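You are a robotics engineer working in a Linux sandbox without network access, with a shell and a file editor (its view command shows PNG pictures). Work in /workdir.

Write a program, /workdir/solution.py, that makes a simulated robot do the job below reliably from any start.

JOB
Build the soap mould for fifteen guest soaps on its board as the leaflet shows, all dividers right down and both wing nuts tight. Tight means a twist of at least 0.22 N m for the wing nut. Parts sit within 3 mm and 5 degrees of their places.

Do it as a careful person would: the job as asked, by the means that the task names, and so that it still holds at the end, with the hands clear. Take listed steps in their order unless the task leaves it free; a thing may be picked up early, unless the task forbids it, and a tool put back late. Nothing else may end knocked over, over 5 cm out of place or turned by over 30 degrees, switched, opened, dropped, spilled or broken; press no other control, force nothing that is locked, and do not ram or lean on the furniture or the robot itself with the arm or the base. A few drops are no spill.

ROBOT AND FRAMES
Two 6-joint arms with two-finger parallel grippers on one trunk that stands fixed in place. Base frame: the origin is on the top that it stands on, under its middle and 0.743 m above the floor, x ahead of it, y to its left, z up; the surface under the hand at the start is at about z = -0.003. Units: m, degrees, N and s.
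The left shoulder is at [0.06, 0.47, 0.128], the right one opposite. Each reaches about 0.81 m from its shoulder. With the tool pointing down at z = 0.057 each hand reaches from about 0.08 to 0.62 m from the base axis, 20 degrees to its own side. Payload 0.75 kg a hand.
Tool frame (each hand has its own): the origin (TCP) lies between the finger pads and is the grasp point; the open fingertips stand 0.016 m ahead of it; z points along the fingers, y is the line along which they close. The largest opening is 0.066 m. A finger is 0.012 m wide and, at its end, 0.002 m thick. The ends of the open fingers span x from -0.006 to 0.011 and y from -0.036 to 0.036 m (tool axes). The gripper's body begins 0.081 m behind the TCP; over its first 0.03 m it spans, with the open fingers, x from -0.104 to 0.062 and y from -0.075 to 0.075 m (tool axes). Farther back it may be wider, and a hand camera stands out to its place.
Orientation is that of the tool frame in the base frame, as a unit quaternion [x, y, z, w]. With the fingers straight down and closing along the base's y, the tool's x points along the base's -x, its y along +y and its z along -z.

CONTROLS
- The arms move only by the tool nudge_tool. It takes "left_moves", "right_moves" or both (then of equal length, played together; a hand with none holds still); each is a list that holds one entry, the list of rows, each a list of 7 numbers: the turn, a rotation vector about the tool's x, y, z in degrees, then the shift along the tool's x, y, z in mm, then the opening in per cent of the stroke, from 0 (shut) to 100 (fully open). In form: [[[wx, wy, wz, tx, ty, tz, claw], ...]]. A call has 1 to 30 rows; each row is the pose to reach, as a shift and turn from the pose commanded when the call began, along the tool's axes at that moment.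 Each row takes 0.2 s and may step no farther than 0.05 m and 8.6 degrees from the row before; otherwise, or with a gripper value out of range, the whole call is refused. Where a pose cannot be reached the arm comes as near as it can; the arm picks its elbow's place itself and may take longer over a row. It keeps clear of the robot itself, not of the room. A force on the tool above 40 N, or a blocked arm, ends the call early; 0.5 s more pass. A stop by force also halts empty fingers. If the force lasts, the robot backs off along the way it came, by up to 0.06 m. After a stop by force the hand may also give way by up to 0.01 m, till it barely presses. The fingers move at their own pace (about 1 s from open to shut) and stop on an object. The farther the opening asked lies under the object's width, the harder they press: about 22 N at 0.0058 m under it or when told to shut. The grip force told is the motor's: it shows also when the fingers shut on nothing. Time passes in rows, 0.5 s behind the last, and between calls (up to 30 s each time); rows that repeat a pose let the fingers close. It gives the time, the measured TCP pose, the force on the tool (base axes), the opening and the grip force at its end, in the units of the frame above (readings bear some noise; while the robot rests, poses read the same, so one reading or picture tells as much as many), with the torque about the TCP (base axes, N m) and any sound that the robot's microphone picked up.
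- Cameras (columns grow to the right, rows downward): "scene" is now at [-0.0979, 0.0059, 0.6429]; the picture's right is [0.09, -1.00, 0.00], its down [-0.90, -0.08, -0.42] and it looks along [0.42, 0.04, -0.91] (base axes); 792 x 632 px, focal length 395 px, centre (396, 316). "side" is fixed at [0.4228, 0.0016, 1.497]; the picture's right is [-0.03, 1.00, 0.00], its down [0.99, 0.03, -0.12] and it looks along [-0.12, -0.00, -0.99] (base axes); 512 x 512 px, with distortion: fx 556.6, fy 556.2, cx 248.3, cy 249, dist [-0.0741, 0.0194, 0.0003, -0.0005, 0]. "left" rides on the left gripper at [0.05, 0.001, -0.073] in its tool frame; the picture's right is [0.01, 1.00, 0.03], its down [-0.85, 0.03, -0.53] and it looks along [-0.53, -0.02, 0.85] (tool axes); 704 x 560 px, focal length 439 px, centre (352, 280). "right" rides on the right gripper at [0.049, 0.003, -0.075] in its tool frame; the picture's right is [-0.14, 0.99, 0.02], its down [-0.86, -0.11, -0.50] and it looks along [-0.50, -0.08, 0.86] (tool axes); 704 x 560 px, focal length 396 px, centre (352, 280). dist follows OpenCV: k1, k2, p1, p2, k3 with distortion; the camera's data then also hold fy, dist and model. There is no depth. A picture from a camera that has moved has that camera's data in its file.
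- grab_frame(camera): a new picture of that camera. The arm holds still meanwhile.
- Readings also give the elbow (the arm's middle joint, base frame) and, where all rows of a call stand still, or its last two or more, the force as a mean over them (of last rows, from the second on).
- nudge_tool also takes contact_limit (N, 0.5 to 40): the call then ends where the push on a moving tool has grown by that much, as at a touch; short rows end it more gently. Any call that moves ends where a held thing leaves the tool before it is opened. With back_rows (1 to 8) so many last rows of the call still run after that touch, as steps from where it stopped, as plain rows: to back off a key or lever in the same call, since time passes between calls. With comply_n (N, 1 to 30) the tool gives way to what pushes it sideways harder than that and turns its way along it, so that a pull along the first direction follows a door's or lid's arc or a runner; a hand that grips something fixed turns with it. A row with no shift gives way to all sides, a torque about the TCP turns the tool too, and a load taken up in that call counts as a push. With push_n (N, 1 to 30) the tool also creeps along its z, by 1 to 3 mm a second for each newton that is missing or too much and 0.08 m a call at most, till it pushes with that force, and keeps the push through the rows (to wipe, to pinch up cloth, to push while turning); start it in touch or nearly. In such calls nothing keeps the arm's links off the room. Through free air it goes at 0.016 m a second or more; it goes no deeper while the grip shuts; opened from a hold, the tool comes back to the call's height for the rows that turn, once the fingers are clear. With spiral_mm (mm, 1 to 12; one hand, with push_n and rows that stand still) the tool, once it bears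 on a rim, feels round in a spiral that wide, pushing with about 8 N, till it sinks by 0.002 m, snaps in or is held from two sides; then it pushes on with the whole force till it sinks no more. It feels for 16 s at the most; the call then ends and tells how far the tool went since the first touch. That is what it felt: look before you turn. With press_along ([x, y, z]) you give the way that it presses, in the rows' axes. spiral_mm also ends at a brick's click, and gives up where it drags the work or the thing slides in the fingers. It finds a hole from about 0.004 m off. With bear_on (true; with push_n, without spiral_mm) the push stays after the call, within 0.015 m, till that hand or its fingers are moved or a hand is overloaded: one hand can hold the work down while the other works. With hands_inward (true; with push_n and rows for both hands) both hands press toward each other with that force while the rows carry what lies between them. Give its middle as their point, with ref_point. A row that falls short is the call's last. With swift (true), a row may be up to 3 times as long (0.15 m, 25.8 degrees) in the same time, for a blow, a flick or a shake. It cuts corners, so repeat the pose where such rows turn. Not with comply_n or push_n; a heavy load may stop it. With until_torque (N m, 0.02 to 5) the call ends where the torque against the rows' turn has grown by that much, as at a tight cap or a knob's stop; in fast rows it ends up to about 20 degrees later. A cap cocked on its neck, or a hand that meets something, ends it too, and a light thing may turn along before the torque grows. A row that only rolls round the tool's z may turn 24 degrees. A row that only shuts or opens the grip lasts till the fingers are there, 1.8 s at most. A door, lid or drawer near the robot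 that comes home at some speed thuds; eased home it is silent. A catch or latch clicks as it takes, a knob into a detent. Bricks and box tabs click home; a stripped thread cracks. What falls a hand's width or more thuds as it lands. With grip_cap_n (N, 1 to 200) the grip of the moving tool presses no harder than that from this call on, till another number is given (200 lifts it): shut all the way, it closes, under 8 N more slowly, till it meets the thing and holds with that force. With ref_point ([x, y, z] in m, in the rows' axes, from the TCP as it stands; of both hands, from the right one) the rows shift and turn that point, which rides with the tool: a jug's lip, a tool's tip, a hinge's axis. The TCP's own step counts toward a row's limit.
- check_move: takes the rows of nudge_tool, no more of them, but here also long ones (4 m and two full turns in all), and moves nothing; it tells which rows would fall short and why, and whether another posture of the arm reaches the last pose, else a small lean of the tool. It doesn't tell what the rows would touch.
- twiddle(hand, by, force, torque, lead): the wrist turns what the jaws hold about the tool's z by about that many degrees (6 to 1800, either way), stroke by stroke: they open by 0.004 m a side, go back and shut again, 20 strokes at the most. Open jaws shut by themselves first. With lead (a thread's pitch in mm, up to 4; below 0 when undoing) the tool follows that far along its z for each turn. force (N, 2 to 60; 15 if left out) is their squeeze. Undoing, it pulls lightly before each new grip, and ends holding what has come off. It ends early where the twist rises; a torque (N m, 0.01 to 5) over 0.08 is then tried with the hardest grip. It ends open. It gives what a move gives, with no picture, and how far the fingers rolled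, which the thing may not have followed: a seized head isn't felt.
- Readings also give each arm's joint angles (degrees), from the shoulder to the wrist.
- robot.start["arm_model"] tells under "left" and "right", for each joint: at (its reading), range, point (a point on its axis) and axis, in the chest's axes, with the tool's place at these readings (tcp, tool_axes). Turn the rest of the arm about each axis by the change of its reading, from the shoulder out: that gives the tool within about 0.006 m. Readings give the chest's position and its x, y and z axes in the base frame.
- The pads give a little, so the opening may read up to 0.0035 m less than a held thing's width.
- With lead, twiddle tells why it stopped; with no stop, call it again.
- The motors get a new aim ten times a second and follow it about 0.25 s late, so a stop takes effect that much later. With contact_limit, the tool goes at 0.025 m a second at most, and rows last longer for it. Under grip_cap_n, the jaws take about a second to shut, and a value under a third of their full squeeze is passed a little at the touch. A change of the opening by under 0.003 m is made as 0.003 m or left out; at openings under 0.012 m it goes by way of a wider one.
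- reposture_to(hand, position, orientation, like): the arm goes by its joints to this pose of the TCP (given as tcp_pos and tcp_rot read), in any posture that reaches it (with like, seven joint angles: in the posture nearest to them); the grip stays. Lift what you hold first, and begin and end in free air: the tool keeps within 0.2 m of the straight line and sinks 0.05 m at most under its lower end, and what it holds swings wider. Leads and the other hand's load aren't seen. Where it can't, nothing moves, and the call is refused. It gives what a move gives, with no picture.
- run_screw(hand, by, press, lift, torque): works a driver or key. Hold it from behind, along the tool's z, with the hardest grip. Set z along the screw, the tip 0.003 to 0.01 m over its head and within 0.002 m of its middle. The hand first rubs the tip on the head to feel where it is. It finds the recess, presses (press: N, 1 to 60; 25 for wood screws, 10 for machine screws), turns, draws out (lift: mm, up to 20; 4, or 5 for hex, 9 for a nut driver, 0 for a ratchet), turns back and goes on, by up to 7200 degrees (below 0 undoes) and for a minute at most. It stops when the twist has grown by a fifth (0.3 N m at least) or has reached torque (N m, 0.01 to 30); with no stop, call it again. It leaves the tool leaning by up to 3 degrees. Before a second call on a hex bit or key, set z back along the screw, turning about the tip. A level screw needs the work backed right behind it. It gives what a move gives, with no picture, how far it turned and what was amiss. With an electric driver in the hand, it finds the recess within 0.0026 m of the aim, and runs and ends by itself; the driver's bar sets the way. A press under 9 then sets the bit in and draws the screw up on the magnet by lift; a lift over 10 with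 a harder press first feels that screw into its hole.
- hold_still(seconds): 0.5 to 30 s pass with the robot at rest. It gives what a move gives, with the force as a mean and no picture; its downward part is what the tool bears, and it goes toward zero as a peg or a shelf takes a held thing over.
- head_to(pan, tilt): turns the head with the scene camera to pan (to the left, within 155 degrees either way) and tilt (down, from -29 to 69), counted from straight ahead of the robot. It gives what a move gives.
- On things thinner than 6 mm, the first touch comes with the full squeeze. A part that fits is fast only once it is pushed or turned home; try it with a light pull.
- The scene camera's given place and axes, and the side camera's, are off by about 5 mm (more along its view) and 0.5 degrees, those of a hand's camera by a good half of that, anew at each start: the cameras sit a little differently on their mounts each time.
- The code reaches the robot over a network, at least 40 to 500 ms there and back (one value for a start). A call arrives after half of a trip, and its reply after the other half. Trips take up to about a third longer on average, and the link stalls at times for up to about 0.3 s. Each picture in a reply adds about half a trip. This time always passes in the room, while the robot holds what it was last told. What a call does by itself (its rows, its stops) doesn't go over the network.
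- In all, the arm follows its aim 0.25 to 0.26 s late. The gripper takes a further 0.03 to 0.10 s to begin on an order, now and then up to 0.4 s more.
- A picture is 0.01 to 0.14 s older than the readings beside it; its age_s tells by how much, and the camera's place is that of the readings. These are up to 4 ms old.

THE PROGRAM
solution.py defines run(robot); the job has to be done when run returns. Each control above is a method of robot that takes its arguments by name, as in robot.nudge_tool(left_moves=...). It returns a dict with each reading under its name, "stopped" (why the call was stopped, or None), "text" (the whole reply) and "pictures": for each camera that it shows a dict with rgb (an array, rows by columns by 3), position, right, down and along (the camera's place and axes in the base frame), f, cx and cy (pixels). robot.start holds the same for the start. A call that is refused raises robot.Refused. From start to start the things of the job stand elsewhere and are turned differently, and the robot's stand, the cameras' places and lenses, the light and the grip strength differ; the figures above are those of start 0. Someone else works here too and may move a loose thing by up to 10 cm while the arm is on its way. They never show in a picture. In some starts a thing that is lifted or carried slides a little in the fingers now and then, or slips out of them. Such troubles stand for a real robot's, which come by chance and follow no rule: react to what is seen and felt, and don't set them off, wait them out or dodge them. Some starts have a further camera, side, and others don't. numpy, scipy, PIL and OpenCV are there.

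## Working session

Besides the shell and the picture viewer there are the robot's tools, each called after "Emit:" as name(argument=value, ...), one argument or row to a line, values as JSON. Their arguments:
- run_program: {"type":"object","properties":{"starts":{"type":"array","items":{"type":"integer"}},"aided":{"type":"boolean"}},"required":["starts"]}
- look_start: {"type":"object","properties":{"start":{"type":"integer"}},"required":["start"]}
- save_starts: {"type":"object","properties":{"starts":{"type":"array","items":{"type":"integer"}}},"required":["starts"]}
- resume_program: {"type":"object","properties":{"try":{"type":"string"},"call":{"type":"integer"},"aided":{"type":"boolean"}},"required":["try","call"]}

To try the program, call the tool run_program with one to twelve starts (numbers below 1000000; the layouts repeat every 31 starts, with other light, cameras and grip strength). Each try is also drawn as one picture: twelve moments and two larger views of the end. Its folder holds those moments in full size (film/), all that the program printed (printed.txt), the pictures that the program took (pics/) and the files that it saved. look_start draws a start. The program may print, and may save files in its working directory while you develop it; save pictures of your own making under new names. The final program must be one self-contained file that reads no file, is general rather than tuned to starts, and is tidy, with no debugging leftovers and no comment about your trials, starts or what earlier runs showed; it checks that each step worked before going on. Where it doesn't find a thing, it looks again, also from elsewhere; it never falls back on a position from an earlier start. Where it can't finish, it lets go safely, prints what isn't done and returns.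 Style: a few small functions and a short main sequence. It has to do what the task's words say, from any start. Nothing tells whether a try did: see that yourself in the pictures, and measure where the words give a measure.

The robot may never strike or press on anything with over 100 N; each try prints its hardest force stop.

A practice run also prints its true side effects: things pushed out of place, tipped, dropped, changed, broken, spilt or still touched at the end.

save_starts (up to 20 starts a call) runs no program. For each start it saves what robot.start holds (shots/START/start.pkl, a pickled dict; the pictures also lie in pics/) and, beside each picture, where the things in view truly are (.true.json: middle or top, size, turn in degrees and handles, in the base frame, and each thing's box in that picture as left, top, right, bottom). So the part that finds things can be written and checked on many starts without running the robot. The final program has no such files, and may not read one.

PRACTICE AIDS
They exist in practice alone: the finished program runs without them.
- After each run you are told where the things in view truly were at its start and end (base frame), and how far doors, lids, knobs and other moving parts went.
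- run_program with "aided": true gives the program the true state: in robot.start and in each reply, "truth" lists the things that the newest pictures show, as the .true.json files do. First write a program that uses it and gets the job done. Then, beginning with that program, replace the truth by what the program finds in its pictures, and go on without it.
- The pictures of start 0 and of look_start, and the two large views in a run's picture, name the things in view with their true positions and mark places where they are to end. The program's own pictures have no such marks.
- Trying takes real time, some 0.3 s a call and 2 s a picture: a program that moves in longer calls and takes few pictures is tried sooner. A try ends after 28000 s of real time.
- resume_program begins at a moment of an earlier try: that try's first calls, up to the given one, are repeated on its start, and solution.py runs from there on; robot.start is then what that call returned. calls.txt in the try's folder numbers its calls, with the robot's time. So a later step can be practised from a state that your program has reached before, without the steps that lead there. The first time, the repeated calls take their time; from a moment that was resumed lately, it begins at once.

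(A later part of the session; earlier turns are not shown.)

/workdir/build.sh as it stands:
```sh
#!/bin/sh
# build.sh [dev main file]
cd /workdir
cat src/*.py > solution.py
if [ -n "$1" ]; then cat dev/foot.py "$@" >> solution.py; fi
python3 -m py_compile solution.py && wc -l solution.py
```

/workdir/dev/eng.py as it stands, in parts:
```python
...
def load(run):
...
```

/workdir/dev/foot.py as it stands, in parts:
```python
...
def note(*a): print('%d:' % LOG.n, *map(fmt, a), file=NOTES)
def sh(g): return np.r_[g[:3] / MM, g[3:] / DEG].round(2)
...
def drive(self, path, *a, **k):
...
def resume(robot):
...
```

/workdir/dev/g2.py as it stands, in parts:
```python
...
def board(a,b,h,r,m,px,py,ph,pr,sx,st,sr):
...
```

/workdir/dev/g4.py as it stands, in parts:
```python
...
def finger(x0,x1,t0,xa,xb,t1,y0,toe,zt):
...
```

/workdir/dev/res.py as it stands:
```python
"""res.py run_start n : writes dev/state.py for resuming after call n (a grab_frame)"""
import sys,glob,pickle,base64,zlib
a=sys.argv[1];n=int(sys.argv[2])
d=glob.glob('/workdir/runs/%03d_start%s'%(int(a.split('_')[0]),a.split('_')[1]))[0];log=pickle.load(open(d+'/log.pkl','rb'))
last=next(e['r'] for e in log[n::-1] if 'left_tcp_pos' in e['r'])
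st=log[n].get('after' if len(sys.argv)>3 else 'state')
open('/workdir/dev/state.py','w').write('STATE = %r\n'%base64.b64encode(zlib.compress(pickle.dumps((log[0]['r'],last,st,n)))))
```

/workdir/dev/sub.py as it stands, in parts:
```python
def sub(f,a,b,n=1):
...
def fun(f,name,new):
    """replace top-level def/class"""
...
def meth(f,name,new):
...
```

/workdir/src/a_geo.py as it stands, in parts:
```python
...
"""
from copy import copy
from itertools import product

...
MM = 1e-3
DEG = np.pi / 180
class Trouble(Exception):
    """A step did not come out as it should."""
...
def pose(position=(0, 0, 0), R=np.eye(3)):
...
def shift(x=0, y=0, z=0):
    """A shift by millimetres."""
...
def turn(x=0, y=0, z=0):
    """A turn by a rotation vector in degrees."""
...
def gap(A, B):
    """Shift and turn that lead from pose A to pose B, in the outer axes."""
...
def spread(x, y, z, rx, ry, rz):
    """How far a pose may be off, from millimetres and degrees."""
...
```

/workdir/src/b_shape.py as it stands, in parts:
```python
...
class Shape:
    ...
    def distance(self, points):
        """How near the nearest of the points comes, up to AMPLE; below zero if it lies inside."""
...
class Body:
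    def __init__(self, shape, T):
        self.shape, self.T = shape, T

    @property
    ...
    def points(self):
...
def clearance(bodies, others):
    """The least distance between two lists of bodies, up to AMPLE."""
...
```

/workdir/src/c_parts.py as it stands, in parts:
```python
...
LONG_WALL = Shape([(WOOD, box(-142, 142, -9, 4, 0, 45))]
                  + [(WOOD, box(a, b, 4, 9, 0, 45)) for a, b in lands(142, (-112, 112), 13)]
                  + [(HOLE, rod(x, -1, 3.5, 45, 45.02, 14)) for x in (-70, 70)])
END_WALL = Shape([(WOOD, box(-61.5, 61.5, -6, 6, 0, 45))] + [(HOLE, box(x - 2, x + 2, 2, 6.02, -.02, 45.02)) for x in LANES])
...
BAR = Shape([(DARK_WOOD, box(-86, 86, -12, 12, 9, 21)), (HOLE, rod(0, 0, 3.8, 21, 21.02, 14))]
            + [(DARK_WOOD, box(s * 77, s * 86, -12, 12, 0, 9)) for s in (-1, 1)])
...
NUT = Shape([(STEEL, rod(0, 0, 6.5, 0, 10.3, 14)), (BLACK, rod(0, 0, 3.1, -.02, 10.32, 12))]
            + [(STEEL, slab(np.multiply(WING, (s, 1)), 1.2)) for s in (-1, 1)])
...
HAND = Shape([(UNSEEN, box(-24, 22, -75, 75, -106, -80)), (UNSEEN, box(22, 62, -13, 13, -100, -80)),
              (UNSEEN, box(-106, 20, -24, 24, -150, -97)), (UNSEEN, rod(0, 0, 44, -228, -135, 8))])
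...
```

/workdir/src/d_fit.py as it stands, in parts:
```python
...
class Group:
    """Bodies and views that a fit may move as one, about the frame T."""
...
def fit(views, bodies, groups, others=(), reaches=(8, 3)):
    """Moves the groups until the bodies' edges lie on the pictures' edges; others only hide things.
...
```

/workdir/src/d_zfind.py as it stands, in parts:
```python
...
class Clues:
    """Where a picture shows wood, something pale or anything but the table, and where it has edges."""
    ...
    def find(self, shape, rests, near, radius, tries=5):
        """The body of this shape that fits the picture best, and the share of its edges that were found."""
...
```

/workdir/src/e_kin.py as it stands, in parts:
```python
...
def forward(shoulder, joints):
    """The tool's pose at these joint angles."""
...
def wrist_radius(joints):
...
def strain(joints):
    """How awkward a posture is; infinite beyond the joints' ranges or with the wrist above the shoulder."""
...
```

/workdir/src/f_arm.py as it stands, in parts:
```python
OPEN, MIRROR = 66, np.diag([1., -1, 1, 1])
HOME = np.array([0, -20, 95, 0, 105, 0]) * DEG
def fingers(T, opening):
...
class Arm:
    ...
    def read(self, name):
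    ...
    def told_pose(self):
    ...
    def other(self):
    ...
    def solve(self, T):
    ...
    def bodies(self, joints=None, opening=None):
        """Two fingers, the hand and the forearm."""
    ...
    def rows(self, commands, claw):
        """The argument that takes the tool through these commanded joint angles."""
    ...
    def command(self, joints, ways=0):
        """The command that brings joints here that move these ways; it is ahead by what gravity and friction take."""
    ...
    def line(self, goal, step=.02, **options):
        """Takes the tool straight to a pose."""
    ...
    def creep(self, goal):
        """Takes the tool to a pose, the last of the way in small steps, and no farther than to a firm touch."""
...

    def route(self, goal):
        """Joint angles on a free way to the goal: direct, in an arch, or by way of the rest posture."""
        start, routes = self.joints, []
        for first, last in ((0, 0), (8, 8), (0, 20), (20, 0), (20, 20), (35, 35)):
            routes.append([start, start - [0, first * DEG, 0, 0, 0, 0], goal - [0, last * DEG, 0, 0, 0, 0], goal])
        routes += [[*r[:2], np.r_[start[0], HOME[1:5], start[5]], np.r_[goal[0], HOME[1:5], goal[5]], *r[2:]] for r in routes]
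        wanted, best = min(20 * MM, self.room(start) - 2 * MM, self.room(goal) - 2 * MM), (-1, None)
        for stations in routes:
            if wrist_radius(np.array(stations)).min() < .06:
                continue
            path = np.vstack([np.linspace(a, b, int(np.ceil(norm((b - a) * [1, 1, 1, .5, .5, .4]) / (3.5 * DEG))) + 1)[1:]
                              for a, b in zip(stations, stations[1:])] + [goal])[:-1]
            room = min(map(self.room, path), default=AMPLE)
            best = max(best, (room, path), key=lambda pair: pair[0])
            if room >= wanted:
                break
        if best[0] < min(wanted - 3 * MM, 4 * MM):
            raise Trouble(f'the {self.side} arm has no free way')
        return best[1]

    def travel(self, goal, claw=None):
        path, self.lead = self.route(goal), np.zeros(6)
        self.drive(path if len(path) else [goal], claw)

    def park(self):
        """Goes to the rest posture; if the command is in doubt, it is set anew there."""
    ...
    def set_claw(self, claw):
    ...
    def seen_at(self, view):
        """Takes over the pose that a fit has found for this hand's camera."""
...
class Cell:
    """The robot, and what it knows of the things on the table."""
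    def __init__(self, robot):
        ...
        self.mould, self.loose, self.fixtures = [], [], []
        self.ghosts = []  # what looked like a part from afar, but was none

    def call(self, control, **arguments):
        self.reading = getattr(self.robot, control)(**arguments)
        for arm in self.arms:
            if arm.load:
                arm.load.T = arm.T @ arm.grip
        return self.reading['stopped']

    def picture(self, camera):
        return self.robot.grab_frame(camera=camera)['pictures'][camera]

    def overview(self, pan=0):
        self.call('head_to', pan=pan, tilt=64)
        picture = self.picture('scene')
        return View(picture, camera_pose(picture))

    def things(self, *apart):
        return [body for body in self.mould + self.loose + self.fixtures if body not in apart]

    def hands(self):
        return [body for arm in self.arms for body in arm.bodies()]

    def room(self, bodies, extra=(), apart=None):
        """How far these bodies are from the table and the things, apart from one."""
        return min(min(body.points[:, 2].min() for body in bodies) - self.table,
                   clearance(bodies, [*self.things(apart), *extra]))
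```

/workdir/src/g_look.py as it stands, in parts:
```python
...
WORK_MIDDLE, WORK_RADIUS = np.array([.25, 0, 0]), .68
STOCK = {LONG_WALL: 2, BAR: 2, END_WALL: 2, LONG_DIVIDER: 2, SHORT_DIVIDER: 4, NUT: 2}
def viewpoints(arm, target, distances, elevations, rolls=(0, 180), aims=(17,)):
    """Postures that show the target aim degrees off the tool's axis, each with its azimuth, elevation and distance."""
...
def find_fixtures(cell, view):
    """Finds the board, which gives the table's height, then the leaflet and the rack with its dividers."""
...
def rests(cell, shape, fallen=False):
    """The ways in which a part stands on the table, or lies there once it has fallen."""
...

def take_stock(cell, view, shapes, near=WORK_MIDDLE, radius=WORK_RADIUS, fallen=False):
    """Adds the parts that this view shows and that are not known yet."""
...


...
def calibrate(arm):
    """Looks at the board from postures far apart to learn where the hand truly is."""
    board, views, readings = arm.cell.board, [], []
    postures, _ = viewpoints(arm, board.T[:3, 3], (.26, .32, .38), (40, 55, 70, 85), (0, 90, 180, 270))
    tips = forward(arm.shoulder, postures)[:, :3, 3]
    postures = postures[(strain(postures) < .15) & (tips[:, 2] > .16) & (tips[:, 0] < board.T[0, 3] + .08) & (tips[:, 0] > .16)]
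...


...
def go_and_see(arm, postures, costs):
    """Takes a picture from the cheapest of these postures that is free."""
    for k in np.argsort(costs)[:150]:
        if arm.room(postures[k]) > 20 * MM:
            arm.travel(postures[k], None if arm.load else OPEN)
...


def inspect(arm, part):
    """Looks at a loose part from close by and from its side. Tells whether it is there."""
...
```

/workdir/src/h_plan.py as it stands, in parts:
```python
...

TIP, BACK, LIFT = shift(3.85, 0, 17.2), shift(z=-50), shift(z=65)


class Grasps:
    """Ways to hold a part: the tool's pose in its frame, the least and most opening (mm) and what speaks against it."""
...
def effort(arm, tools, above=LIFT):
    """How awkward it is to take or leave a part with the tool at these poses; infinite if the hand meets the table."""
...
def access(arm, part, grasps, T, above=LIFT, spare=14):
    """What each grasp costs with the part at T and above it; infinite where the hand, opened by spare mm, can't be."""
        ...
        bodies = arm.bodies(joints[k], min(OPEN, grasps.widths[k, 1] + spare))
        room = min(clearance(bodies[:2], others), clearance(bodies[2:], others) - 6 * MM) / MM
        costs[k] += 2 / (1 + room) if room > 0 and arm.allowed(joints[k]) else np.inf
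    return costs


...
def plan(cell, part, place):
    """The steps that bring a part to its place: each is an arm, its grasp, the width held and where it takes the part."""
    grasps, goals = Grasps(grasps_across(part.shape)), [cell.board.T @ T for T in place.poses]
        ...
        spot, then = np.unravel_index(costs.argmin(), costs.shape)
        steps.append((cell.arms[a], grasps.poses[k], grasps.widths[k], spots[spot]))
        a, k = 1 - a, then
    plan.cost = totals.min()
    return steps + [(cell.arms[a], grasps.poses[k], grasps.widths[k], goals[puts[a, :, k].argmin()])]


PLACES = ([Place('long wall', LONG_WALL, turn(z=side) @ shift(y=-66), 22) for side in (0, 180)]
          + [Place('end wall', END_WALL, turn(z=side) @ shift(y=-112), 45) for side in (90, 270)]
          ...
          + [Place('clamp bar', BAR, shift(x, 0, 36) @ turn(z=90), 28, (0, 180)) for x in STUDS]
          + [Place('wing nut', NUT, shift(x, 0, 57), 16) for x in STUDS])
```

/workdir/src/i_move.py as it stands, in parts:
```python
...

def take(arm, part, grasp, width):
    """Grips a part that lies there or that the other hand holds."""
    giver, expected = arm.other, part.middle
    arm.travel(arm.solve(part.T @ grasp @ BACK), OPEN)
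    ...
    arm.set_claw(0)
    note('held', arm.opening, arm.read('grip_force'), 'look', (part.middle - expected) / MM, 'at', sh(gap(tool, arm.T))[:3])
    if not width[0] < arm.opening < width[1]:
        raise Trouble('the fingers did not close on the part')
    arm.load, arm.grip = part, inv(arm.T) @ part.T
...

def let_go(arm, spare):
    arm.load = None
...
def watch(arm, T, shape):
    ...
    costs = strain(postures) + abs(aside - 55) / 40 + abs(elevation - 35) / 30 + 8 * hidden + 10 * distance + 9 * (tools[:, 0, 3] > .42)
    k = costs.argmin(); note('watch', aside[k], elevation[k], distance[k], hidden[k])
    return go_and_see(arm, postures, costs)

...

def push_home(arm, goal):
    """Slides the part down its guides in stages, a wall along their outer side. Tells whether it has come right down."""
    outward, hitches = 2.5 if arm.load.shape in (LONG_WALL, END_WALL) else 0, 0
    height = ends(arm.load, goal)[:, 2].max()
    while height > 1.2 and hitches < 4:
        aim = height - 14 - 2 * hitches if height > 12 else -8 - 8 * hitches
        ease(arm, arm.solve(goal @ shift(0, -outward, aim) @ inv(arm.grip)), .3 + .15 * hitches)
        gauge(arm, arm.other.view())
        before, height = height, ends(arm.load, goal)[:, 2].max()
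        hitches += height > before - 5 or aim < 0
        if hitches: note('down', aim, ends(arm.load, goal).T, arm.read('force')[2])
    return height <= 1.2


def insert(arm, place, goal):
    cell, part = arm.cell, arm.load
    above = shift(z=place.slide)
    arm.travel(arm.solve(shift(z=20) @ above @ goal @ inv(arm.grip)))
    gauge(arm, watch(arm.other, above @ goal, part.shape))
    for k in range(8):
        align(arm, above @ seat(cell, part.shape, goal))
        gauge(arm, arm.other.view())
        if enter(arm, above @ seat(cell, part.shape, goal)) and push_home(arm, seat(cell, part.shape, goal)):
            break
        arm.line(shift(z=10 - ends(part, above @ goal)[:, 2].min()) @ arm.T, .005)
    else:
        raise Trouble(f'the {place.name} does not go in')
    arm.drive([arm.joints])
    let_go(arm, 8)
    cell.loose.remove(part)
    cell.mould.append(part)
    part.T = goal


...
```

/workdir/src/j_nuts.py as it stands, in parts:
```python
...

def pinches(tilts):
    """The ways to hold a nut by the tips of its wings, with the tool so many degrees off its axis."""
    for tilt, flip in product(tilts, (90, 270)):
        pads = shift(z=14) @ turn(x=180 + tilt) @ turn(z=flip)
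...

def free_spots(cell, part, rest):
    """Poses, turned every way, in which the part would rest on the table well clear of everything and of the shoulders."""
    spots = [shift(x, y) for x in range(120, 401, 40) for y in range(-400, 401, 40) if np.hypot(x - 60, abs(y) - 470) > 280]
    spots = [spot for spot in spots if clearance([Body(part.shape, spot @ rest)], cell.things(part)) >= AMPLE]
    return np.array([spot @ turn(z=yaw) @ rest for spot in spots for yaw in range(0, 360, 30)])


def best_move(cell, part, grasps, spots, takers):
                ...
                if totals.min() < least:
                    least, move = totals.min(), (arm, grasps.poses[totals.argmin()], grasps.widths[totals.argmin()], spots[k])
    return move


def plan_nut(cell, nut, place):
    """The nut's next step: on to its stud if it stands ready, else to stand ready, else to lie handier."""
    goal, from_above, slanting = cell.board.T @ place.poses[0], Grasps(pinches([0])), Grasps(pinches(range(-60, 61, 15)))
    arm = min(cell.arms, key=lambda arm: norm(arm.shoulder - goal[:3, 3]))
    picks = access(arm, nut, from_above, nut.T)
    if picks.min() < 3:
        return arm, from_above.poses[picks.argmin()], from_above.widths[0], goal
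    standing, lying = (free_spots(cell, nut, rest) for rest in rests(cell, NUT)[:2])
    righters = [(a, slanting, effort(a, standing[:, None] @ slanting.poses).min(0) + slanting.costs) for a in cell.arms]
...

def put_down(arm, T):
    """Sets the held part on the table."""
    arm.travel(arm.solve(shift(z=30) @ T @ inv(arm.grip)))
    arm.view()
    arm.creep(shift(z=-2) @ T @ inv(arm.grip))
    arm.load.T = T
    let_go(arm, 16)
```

```bash
cd /workdir && cp -r src src_bak1 && cat > /tmp/e.py <<'EOF'
import sys; sys.path.insert(0,'/workdir/dev')
from sub import *
sub('a_geo','from copy import copy\n','from collections import namedtuple\nfrom copy import copy\n')
sub('b_shape','self.shape, self.T = shape, T\n','self.shape, self.T, self.tries = shape, T, 0\n')
meth('f_arm','send','''
    def send(self, commands, claw=None):
        """Plays commanded joint angles, putting in rows where a step is too long."""
        self.claw, rows = self.claw if claw is None else claw, []
        for before, after in zip([self.sent, *commands], commands):
            poses = forward(self.told_shoulder, np.linspace(before, after, 5))
            step = 4 * max(max(norm(g[:3]) / .04, norm(g[3:]) / (7.5 * DEG)) for g in map(gap, poses, poses[1:]))
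            rows += list(np.linspace(before, after, int(step) + 2)[1:])
        for first in range(0, len(rows), 30):
            self.cell.call('nudge_tool', **self.rows(rows[first:first + 30], self.claw))
            self.sent = rows[first:first + 30][-1]
            self.cell.check_hands()
''')
meth('f_arm','route','''
    def route(self, goal):
        """Joint angles on a free way to the goal: direct, in an arch, or by way of the rest posture."""
        start, routes, best = self.joints, [], (0, None)
        for first, last in ((0, 0), (8, 8), (0, 20), (20, 0), (20, 20), (35, 35)):
            routes.append([start, start - [0, first * DEG, 0, 0, 0, 0], goal - [0, last * DEG, 0, 0, 0, 0], goal])
        routes += [[*r[:2], np.r_[start[0], HOME[1:5], start[5]], np.r_[goal[0], HOME[1:5], goal[5]], *r[2:]] for r in routes]
        for stations in routes:
            if wrist_radius(np.array(stations)).min() < .06:
                continue
            path = np.vstack([np.linspace(a, b, int(np.ceil(norm((b - a) * [1, 1, 1, .5, .5, .4]) / (3.5 * DEG))) + 1)[1:]
                              for a, b in zip(stations, stations[1:])])
            widening = 2 * MM * np.arange(-1, len(path) - 1)
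            wanted = np.minimum(self.room(start) + widening, self.room(goal) + widening[::-1]).clip(max=20 * MM)
            least = (wanted - 4 * MM).clip(max=4 * MM)
            freedom = np.min((list(map(self.room, path)) - least) / (wanted - least), initial=1)
            best = max(best, (freedom, path), key=lambda pair: pair[0])
            if freedom >= 1:
                break
        if best[1] is None:
            raise Trouble(f'the {self.side} arm has no free way')
        return best[1]
''')
sub('f_arm','''        self.ghosts = []  # what looked like a part from afar, but was none
''','''        self.letdowns = []  # parts that were not there on a close look
        self.setbacks, self.chance = 0, np.random.default_rng(0)
''')
meth('f_arm','call','''
    def call(self, control, **arguments):
        try:
            self.reading = getattr(self.robot, control)(**arguments)
        except self.robot.Refused as refusal:
            raise Trouble(f'a move was refused: {refusal}')
        for arm in self.arms:
            if arm.load and arm.opening > EMPTY:
                arm.load.T = arm.T @ arm.grip

    def check_hands(self):
        """Makes sure that the last move ran to its end and that nothing has slipped out of the fingers."""
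        emptied = [arm for arm in self.arms if arm.load and arm.opening <= EMPTY]
        for arm in emptied:
            arm.load = None
        if self.reading['stopped'] or 'out of reach' in self.reading['text']:
            for arm in self.arms:
                arm.sent, arm.sure = arm.command(arm.joints), False
            raise Trouble(self.reading['stopped'] or 'a pose was out of reach')
        if emptied:
            raise Trouble('the part has slipped out of the fingers')

    def whim(self, count):
        """Chance costs, so that what has failed is tried again in another way."""
        return self.chance.random(count) * min(self.setbacks, 4) / 2

    def nearest(self, point):
        return min(self.arms, key=lambda arm: norm(arm.shoulder - point))
''')
sub('f_arm','OPEN, MIRROR = 66, ','OPEN, EMPTY, MIRROR = 66, 1, ')
fun('g_look','take_stock','''
def missing(cell, shape):
    return sum(body.shape is shape for body in cell.things()) < STOCK[shape]


def take_stock(cell, view, shape, ways, near=WORK_MIDDLE, radius=WORK_RADIUS):
    """Adds the parts of a shape that this view shows resting in one of these ways, unless they are known or have proved false."""
    ghosts = [a for a in cell.letdowns if sum(norm(a.middle - b.middle) < .02 for b in cell.letdowns) > 1]
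    while ways and missing(cell, shape):
        body, share = Clues(view, cell.things() + cell.hands() + ghosts).find(shape, ways, near, radius)
        note('find', share, body and body.middle / MM, body and body.T[:3, 2])
        if share < .75:
            break
        cell.loose.append(body)


def survey(cell):
    """Finds everything on the table with the head's camera."""
    for pan in (0, -15, 15, -30, 30):
        view = cell.overview(pan)
        if find_fixtures(cell, view):
            break
    else:
        raise Trouble('the board or the rack is not to be seen')
    for shape in STOCK:
        take_stock(cell, view, shape, rests(cell, shape))


def search(cell, shape):
    """Looks for parts that have gone astray: with the head, then with the hands, beginning where one was last missed."""
    ways = rests(cell, shape, fallen=True)
    for pan in (0, 40, -40):
        if missing(cell, shape):
            for arm in cell.arms:
                arm.park()
            take_stock(cell, cell.overview(pan), shape, ways)
    spots = np.array(list(product((.14, .27, .4), np.linspace(-.6, .6, 9), [cell.table])))
    for spot in spots[np.argsort(norm(spots - ([cell.board] + cell.letdowns)[-1].middle, axis=1))]:
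        arm = cell.nearest(spot)
        postures, _ = viewpoints(arm, spot, (.3, .34), (70, 85))
        if missing(cell, shape) and len(postures):
            arm.other.park()
            take_stock(cell, go_and_see(arm, postures, strain(postures)), shape, ways, spot, .15)
''')
sub('g_look','for k in np.argsort(costs)[:150]:\n        if arm.room','for k in np.argsort(costs + arm.cell.whim(len(costs)))[:150]:\n        if arm.room')
s=open('/workdir/src/g_look.py').read()+'''def pick_out(cell, place):
    """A loose part for this place, found afresh from close by."""
    goal = (cell.board.T @ place.poses[0])[:3, 3]
    for _ in range(4):
        search(cell, place.shape)
        parts = [body for body in cell.loose if body.shape is place.shape]
        if not parts:
            break
        part = min(parts, key=lambda body: norm(body.middle - goal) + .15 * (body.tries - body.T[2, 2]))
        arm = cell.nearest(part.middle)
        arm.other.park()
        arm.offsets = arm.usual_offsets
        if inspect(arm, part):
            return part
        note('LETDOWN', part.middle / MM)
        cell.loose.remove(part)
        cell.letdowns.append(part)
        cell.setbacks += 1
    cell.letdowns.clear()
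    raise Trouble(f'no {place.name} is to be found')


'''
open('/workdir/src/g_look.py','w').write(s)
sub('h_plan','''shift(z=65)
''','''shift(z=65)
Step = namedtuple('Step', 'arm grasp width T')  # an arm, its grasp, the opening that this gives, and where the part goes
''')
sub('h_plan','''        room = min(clearance(bodies[:2], others), clearance(bodies[2:], others) - 6 * MM) / MM
''','''        bodies.append(Body(HAND, tools[k] @ BACK))
        room = min(clearance(bodies[:2], others), clearance(bodies[2:], others) - 6 * MM) / MM
''')
sub('h_plan','''else np.inf
    return costs
''','''else np.inf
    return costs + arm.cell.whim(len(costs)) / 3
''')
sub('h_plan','''"""The steps that bring a part to its place: each is an arm, its grasp, the width held and where it takes the part."""''','''"""The steps that bring a part to its place, from hand to hand if need be."""''')
sub('h_plan','steps.append((cell.arms[a], grasps.poses[k], grasps.widths[k], spots[spot]))','steps.append(Step(cell.arms[a], grasps.poses[k], grasps.widths[k], spots[spot]))')
sub('h_plan','return steps + [(cell','return steps + [Step(cell')
sub('h_plan',"shift(x, 0, 57), 16) for","shift(x, 0, 63) @ turn(z=90), 10, (0, 180)) for")
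sub('i_move','''def take(arm, part, grasp, width):
    """Grips a part that lies there or that the other hand holds."""
''','''def take(part, step):
    """Grips a part that lies there or that the other hand holds."""
    arm, grasp, width, _ = step
''')
sub('i_move','''def let_go(''','''def held(arm):
    if not arm.load:
        raise Trouble('the part is no longer in the hand')
    return arm.load


def hand_over(giving, taking):
    part = held(giving.arm)
    giving.arm.travel(giving.arm.solve(giving.T @ giving.grasp))
    take(part, taking)


def let_go(''')
fun('i_move','push_home','''
def push_home(arm, goal):
    """Slides the part down its guides in stages, a wall along their outer side. Tells whether it has come right down."""
    outward, hitches = 2.5 if arm.load.shape in (LONG_WALL, END_WALL) else 0, 0
    height, enough = ends(arm.load, goal)[:, 2].max(), 3.5 if arm.load.shape is NUT else 1.2
    while height > enough and hitches < 4:
        aim = height - 14 - 2 * hitches if height > 12 else enough - 9 - 7 * hitches
        ease(arm, arm.solve(goal @ shift(0, -outward, aim) @ inv(arm.grip)), .3 + .15 * hitches)
        gauge(arm, arm.other.view())
        before, height = height, ends(arm.load, goal)[:, 2].max()
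        hitches += height > before - 5 or aim < 0
        if hitches and height > enough: note('down', aim, ends(arm.load, goal).T, arm.read('force')[2])
    return height <= enough


def leave(arm, goal):
    """Lets go of a part in its place, and makes sure that it stays right down."""
    cell, part = arm.cell, arm.load
    arm.drive([arm.joints])
    let_go(arm, 8)
    view, outcomes = arm.other.view(), []
    for trial in (Body(part.shape, goal), Body(part.shape, part.T)):
        groups = [Group([trial], trial.T, spread(.5, .5, 3, .2, 1, 5 if part.shape is NUT else .3)),
                  Group([view], goal, spread(1, 1, 1, .1, .1, .1))]
        outcomes.append((fit([view], [trial] + cell.mould, groups, cell.hands(), (6, 3, 2))[0][0], trial.T))
    share, part.T = max(outcomes, key=lambda outcome: outcome[0])
    note('LEFT', [o[0] for o in outcomes], ends(part, goal)[:, 2])
    if share < .5 or ends(part, goal)[:, 2].max() > (6 if part.shape is NUT else 2.2):
        raise Trouble('the part has not stayed down in its place')
    cell.loose.remove(part)
    cell.mould.append(part)
    part.T = goal
''')
fun('i_move','insert','''
def insert(arm, place, goal):
    """Fits the held part into its place while the other hand's camera watches."""
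    cell, part, above = arm.cell, held(arm), shift(z=place.slide)
    arm.other.park()
    arm.travel(arm.solve(shift(z=20) @ above @ goal @ inv(arm.grip)))
    gauge(arm, watch(arm.other, above @ goal, part.shape))
    for attempt in range(4):
        align(arm, above @ seat(cell, part.shape, goal))
        gauge(arm, arm.other.view())
        if enter(arm, above @ seat(cell, part.shape, goal)):
            if push_home(arm, seat(cell, part.shape, goal)) or attempt and ends(part, above @ goal)[:, 2].max() < -15:
                return leave(arm, goal)
        arm.line(shift(z=10 - ends(part, above @ goal)[:, 2].min()) @ arm.T, .005)
    raise Trouble(f'the {place.name} does not go in')
''')
fun('i_move','fetch','')
fun('j_nuts','free_spots','''
def free_spots(cell, part, rest):
    """Poses, turned every way, in which the part would rest on the table well clear of everything and of the shoulders."""
    spots = [shift(x, y) for x in range(120, 401, 40) for y in range(-400, 401, 40) if np.hypot(x - 60, abs(y) - 470) > 280]
    poses = [spot @ turn(z=yaw) @ rest for spot in spots for yaw in range(0, 360, 30)]
    return np.reshape([T for T in poses if clearance([Body(part.shape, T)], cell.things(part)) > 25 * MM], (-1, 4, 4))
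''')
sub('j_nuts','totals.min(), (arm,','totals.min(), Step(arm,')
sub('j_nuts','''    goal, from_above, slanting = cell.board.T @ place.poses[0], Grasps(pinches([0])), Grasps(pinches(range(-60, 61, 15)))
    arm = min(cell.arms, key=lambda arm: norm(arm.shoulder - goal[:3, 3]))
''','''    goals, from_above, slanting = cell.board.T @ place.poses, Grasps(pinches([0])), Grasps(pinches(range(-60, 61, 15)))
    arm = cell.nearest(goals[0, :3, 3])
''')
sub('j_nuts','''        return arm, from_above.poses[picks.argmin()], from_above.widths[0], goal
''','''        grasp = from_above.poses[picks.argmin()]
        return [Step(arm, grasp, from_above.widths[0], goals[abs(arm.solve(goals @ grasp)[:, 5]).argmin()])]
''')
sub('j_nuts','''nut')
    return move''','''nut')
    return [move]''')
fun('j_nuts','put_down','''
def put_down(arm, T):
    """Sets the held part on the table."""
    arm.travel(arm.solve(shift(z=30) @ T @ inv(arm.grip)))
    arm.creep(shift(z=-2) @ T @ inv(arm.grip))
    arm.load.T = T
    let_go(arm, 16)


def lay_aside(arm):
    """Sets the held part on a free spot of the table, whichever way up the grip allows."""
    cell, part = arm.cell, arm.load
    grasps = Grasps([(inv(arm.grip), (0, arm.opening), 0)])
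    spots = np.vstack([free_spots(cell, part, rest) for rest in rests(cell, part.shape, fallen=True)])
    costs = effort(arm, spots @ grasps.poses[0]) - spots[:, 2, 2]
    for k in np.argsort(costs)[:np.isfinite(costs).sum()]:
        if access(arm, part, grasps, spots[k])[0] < 9:
            under = cell.table - min(finger.points[:, 2].min() for finger in fingers(spots[k] @ grasps.poses[0], arm.opening + 16))
            return put_down(arm, pose((0, 0, max(0, under))) @ spots[k])
    raise Trouble('there is no room to set the part down')


def over_stud(arm, T, height, roll):
    """Joint angles that point the hand down a stud, its fingertips so many millimetres above the bar."""
    return np.r_[arm.solve(T @ shift(z=height - THREAD) @ turn(y=180) @ pose((0, 0, -TIP[2, 3])))[:5], roll * DEG]


def twist(arm):
    """The torque against the hand's clockwise roll."""
    return -arm.told_pose[:3, 2] @ arm.read('moment')


def find_hand(arm, T):
    """Corrects where the empty hand is from what its camera shows of the mould around T."""
    view, mould = arm.view(), arm.cell.mould
    for body, place in zip(mould[1:], PLACES):
        body.T = arm.cell.board.T @ place.poses[0]
    groups = [Group([view], T, spread(2, 2, 3, .3, .3, .3))]
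    groups += [Group([body], body.T, spread(.4, .4, .1, .2, .05, 2 if body.shape is BAR else .1)) for body in mould[1:]]
    before = arm.T
    fit([view], [body for body in mould if body.shape is not NUT], groups, arm.cell.hands(), (16, 8, 4, 2))
    arm.seen_at(view)
    note('hand', sh(gap(before, arm.T)))


def stroke(arm, T, height, roll, idle):
    """Grips the nut by its hub and turns it by half a turn, pressing lightly. Tells whether it has become tight."""
    arm.drive([over_stud(arm, T, height, roll - 8), over_stud(arm, T, height, roll)])
    idle.append(twist(arm))
    arm.set_claw(0)
    if not 5 < arm.opening < 38:
        raise Trouble('the fingers did not close on the wing nut')
    start, turned, lacking = arm.command(over_stud(arm, T, height - 1, roll), np.array([0, 1, 0, 0, 0, 1])), 0, 0
    L = []
    while turned < 180 and lacking >= 0:
        turned = min(180, turned + np.clip(100 * lacking, 8, 30))
        arm.send([start + [0, 0, 0, 0, 0, turned * DEG]])
        lacking = TIGHT + np.median(idle) - twist(arm); L.append(twist(arm))
    note('stroke', idle[-1], arm.opening, (inv(T) @ arm.T)[:3, 3] / MM + [0, 0, THREAD - 17.2], L if max(L) > .17 else np.mean(L))
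    arm.send([arm.command(arm.joints)])
    arm.set_claw(50)
    return lacking < 0


def tighten(cell, place):
    """Screws a nut down its stud, stroke by stroke, until the wrist feels that it is tight."""
    T = cell.board.T @ place.poses[0]
    arm, idle = cell.nearest(T[:3, 3]), []
    roll = np.clip(arm.solve(T @ turn(y=180))[5] / DEG % 180 - 180, -155, -15)
    arm.other.park()
    arm.travel(over_stud(arm, T, 50, roll + 90), OPEN)
    for height in (30, 12):
        arm.line(forward(arm.shoulder, over_stud(arm, T, height, roll + 90)), .005)
        find_hand(arm, T)
    for count in range(24):
        if stroke(arm, T, max(6, 10 - count / 2), roll, idle):
            return arm.line(arm.T @ BACK, .012)
    raise Trouble('the wing nut does not get tight')
''')
sub('j_nuts','''nuts

def pinches''','''nuts

THREAD = 6  # mm that a nut has to be screwed down
TIGHT = .33  # N m, well over what is asked


def pinches''')
open('/workdir/src/k_main.py','w').write('''# ---------------------------------------------------------------- the job

def withdraw(cell):
    """Takes both hands, the empty one first, out of whatever they were at and to their rest."""
    for arm in sorted(cell.arms, key=lambda arm: bool(arm.load)):
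        if arm.sent is not None:
            if not arm.load and arm.claw < OPEN:
                arm.set_claw(min(OPEN, arm.opening + 10))
            room = arm.room(arm.joints)
            if room < 20 * MM:
                backward = not arm.load and arm.room(arm.solve(arm.T @ BACK)) > room
                arm.line(arm.T @ BACK if backward else LIFT @ arm.T, .012)
        arm.park()


def insist(cell, tries, action, *arguments):
    """Does something; after any trouble it backs off and tries again."""
    for attempt in range(1, tries + 1):
        try:
            if attempt > 1:
                withdraw(cell)
            return action(*arguments)
        except Trouble as trouble:
            note('TROUBLE', action.__name__, attempt, str(trouble)[:90])
            if attempt == tries:
                raise
            cell.setbacks += 1


def empty_hands(cell):
    for arm in cell.arms:
        if arm.load:
            arm.other.park()
            lay_aside(arm)


def fetch(cell, place):
    """Brings a part into this place; a nut is set on the table until it stands ready for the hand that puts it on."""
    empty_hands(cell)
    for _ in range(5):
        part = pick_out(cell, place)
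        part.tries += 1
        steps = (plan_nut if part.shape is NUT else plan)(cell, part, place)
        note('PLAN', place.name, [(a.side, (g @ TIP)[0, 3].round(3), round(np.arccos(-g[2, 2]) / DEG)) for a, g, _, _ in steps], steps[-1].T[:3, 3] / MM if part.shape is NUT else '')
        steps[0].arm.other.park()
        take(part, steps[0])
        for giving, taking in zip(steps, steps[1:]):
            insist(cell, 3, hand_over, giving, taking)
        arm, _, _, T = steps[-1]
        if T[2, 3] > cell.board.T[2, 3] - MM:
            return insist(cell, 3, insert, arm, place, T)
        put_down(arm, T)
        part.tries = 0
    raise Trouble(f'the {place.name} does not stand up')


def build(cell):
    insist(cell, 2, withdraw, cell)
    survey(cell)
    for arm in cell.arms:
        insist(cell, 3, calibrate, arm)
    for place in PLACES:
        insist(cell, 10, fetch, cell, place)
        if place.shape is NUT:
            insist(cell, 4, tighten, cell, place)
        cell.setbacks = 0
        cell.picture('scene'); note('DONE', place.name)
        yield place


def run(robot):
    cell, done = Cell(robot), []
    try:
        done.extend(build(cell))
    except Trouble as trouble:
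        print(f'Given up: {trouble}.')
    try:
        insist(cell, 3, empty_hands, cell)
        insist(cell, 3, withdraw, cell)
    except Trouble as trouble:
        print(f'The hands are not clear: {trouble}.')
    undone = [place.name for place in PLACES if place not in done]
    print('Not done: ' + ', '.join(undone) if undone else 'The mould is built and both wing nuts are tight.')
''')
sub('g_look','''    board, views, readings = arm.cell.board, [], []
''','''    board, views, readings = arm.cell.board, [], []
    arm.other.park()
''')
EOF
python3 /tmp/e.py && echo "" > dev/m0.py && ./build.sh dev/m0.py
cat > dev/m9.py <<'EOF'
def main(robot):
    cell = resume(robot); arm = cell.arms[1]; place = PLACES[12]
    cell.mould.append(Body(BAR, cell.board.T @ PLACES[11].poses[0]))
    goals = cell.board.T @ place.poses
    insert(arm, place, goals[abs(arm.solve(goals @ inv(arm.grip))[:, 5]).argmin()])
    tighten(cell, place); withdraw(cell)
EOF
python3 dev/res.py 23_0 809 && ./build.sh dev/state.py dev/m9.py
```

```text
1655 solution.py
1661 solution.py
```

Emit:
resume_program(
  try="023_start0",
  call=809,
  aided=true,
)

```text
start 0: the program ran to its end; ended at 2367 s after 190 calls; force stops 0; side effects: none; picture: runs/029_start0/film.png
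truly, at the start (base frame, m): long wall middle [0.265, 0.217, 0.019], turned -2.0 degrees; end wall middle [0.42, 0.001, 0.019], turned 78.0 degrees; long wall middle [0.339, 0.278, 0.019], turned 10.0 degrees; end wall middle [0.413, -0.164, 0.019], turned 31.0 degrees; long divider middle [0.316, -0.226, 0.027], turned 1.0 degrees; long divider middle [0.316, -0.262, 0.027], turned 1.0 degrees; short divider middle [0.317, -0.298, 0.027], turned 1.0 degrees; short divider middle [0.318, -0.334, 0.027], turned 1.0 degrees; short divider middle [0.318, -0.37, 0.027], turned 1.0 degrees; short divider middle [0.319, -0.406, 0.027], turned 1.0 degrees; clamp bar middle [0.364, 0.357, 0.007], turned 95.0 degrees; clamp bar middle [0.308, 0.469, 0.007], turned 76.0 degrees; wing nut middle [0.111, 0.342, 0.003], turned -139.0 degrees; wing nut middle [0.186, 0.316, 0.003], turned 96.0 degrees; leaflet middle [0.618, 0.03, 0.129], turned -85.0 degrees; cornflower jar middle [0.603, -0.378, 0.053], turned -115.0 degrees
truly, at the end (base frame, m): long wall middle [0.353, 0.0, 0.035], turned -89.0 degrees; end wall middle [0.285, 0.111, 0.035], turned 1.0 degrees; long wall middle [0.22, -0.003, 0.035], turned 91.0 degrees; end wall middle [0.289, -0.114, 0.035], turned -179.0 degrees; long divider middle [0.307, 0.0, 0.039], turned 91.0 degrees; long divider middle [0.268, -0.001, 0.039], turned -89.0 degrees; short divider middle [0.286, 0.064, 0.039], turned 1.0 degrees; short divider middle [0.287, 0.021, 0.039], turned 1.0 degrees; short divider middle [0.288, -0.022, 0.039], turned 1.0 degrees; short divider middle [0.289, -0.065, 0.039], turned 1.0 degrees; clamp bar middle [0.289, -0.129, 0.059], turned 88.0 degrees; clamp bar middle [0.308, 0.469, 0.007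], turned 76.0 degrees; wing nut middle [0.111, 0.342, 0.003], turned -139.0 degrees; wing nut middle [0.289, -0.129, 0.08], turned -34.0 degrees; cornflower jar middle [0.603, -0.378, 0.053], turned -115.0 degrees
```

```bash
cd /workdir && cat runs/029_start0/notes.txt
```

```text
813: watch 58.4 35.0 .18 .00
827:   ENTER ok k2 h [6.9 7.2] seen -.29 [-.30 -.40] [-4.0 -3.7]
830: regrip [.90 .91] [.43 -.76 -2.8 -.27 .51 -1.5]
834: LEFT [.89 .88] [.22 .09]
839: hand [.05 .18 .44 -.06 -.08 .02]
841: hand [-.16 .02 -.55 -.01 -.06 .04]
851: stroke .06 12.6 [2.3 -1.1 8.1] .09
863: stroke .09 11.9 [4.1 -1.1 8.5] .09
875: stroke .08 11.9 [2.8 -.96 8.4] .08
887: stroke .06 11.5 [1.3 -.94 6.6] .07
900: stroke .06 11.9 [2.3 -.97 7.5] .09
912: stroke .09 11.9 [2.2 -1.1 5.3] .10
925: stroke .05 11.9 [1.7 -.79 6.9] .06
937: stroke .02 11.9 [1.8 -1.0 3.7] .08
949: stroke .07 11.9 [2.6 -1.1 5.5] .07
961: stroke .05 11.9 [2.2 -1.0 4.5] .09
973: stroke .07 11.9 [2.6 -1.2 4.3] .09
985: stroke .01 11.9 [2.4 -.76 4.0] .09
994: stroke .06 12.2 [.30 -.33 5.8] [.07 .22 .39 .45]
999: wall 388 cpu 9 clock 2366.7
```

```bash
cd /workdir && cat > /tmp/e.py <<'EOF'
import sys; sys.path.insert(0,'/workdir/dev')
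from sub import *
fun('j_nuts','over_stud','''
def over_stud(arm, T, height, roll):
    """Joint angles that point the fingers down along a stud, their tips so many millimetres above the bar."""
    joints = np.r_[arm.solve(T @ shift(z=height - THREAD) @ turn(y=180) @ pose((0, 0, -TIP[2, 3])))[:5], roll * DEG]
    return arm.solve(forward(arm.shoulder, joints) @ shift(x=-2))
''')
sub('j_nuts','''    start, turned, lacking = arm.command(over_stud(arm, T, height - 1, roll), np.array([0, 1, 0, 0, 0, 1])), 0, 0
''','''    turned, lacking = 0, 0
''')
sub('j_nuts','''arm.send([start + [0, 0, 0, 0, 0, turned * DEG]])''','''arm.send([arm.command(over_stud(arm, T, height - .7, roll + turned), np.array([0, 1, 0, 0, 0, 1]))])''')
sub('j_nuts','max(6, 10 - count / 2)','max(6.5, 10 - count / 2)')
sub('j_nuts',"    note('stroke',","    if len(idle) in (1, 10) or max(L) > .2: note('stroke', len(idle),")
sub('j_nuts',"    note('hand', sh(gap(before, arm.T)))\n","")
sub('j_nuts',"    before = arm.T\n","")
sub('i_move',"    k = costs.argmin(); note('watch', aside[k], elevation[k], distance[k], hidden[k])\n","")
sub('i_move',"giver, expected = arm.other, part.middle","giver = arm.other")
sub('i_move',"    note('held', arm.opening, arm.read('grip_force'), 'look', (part.middle - expected) / MM, 'at', sh(gap(tool, arm.T))[:3])\n","")
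sub('i_move',"did not close on the part')","did not close on the part %.1f' % arm.opening)")
sub('g_look',"        note('find',","        if len(ways) > 1 and cell.setbacks or share < .75: note('find',")
EOF
python3 /tmp/e.py && ./build.sh dev/m0.py
```

```text
1652 solution.py
```

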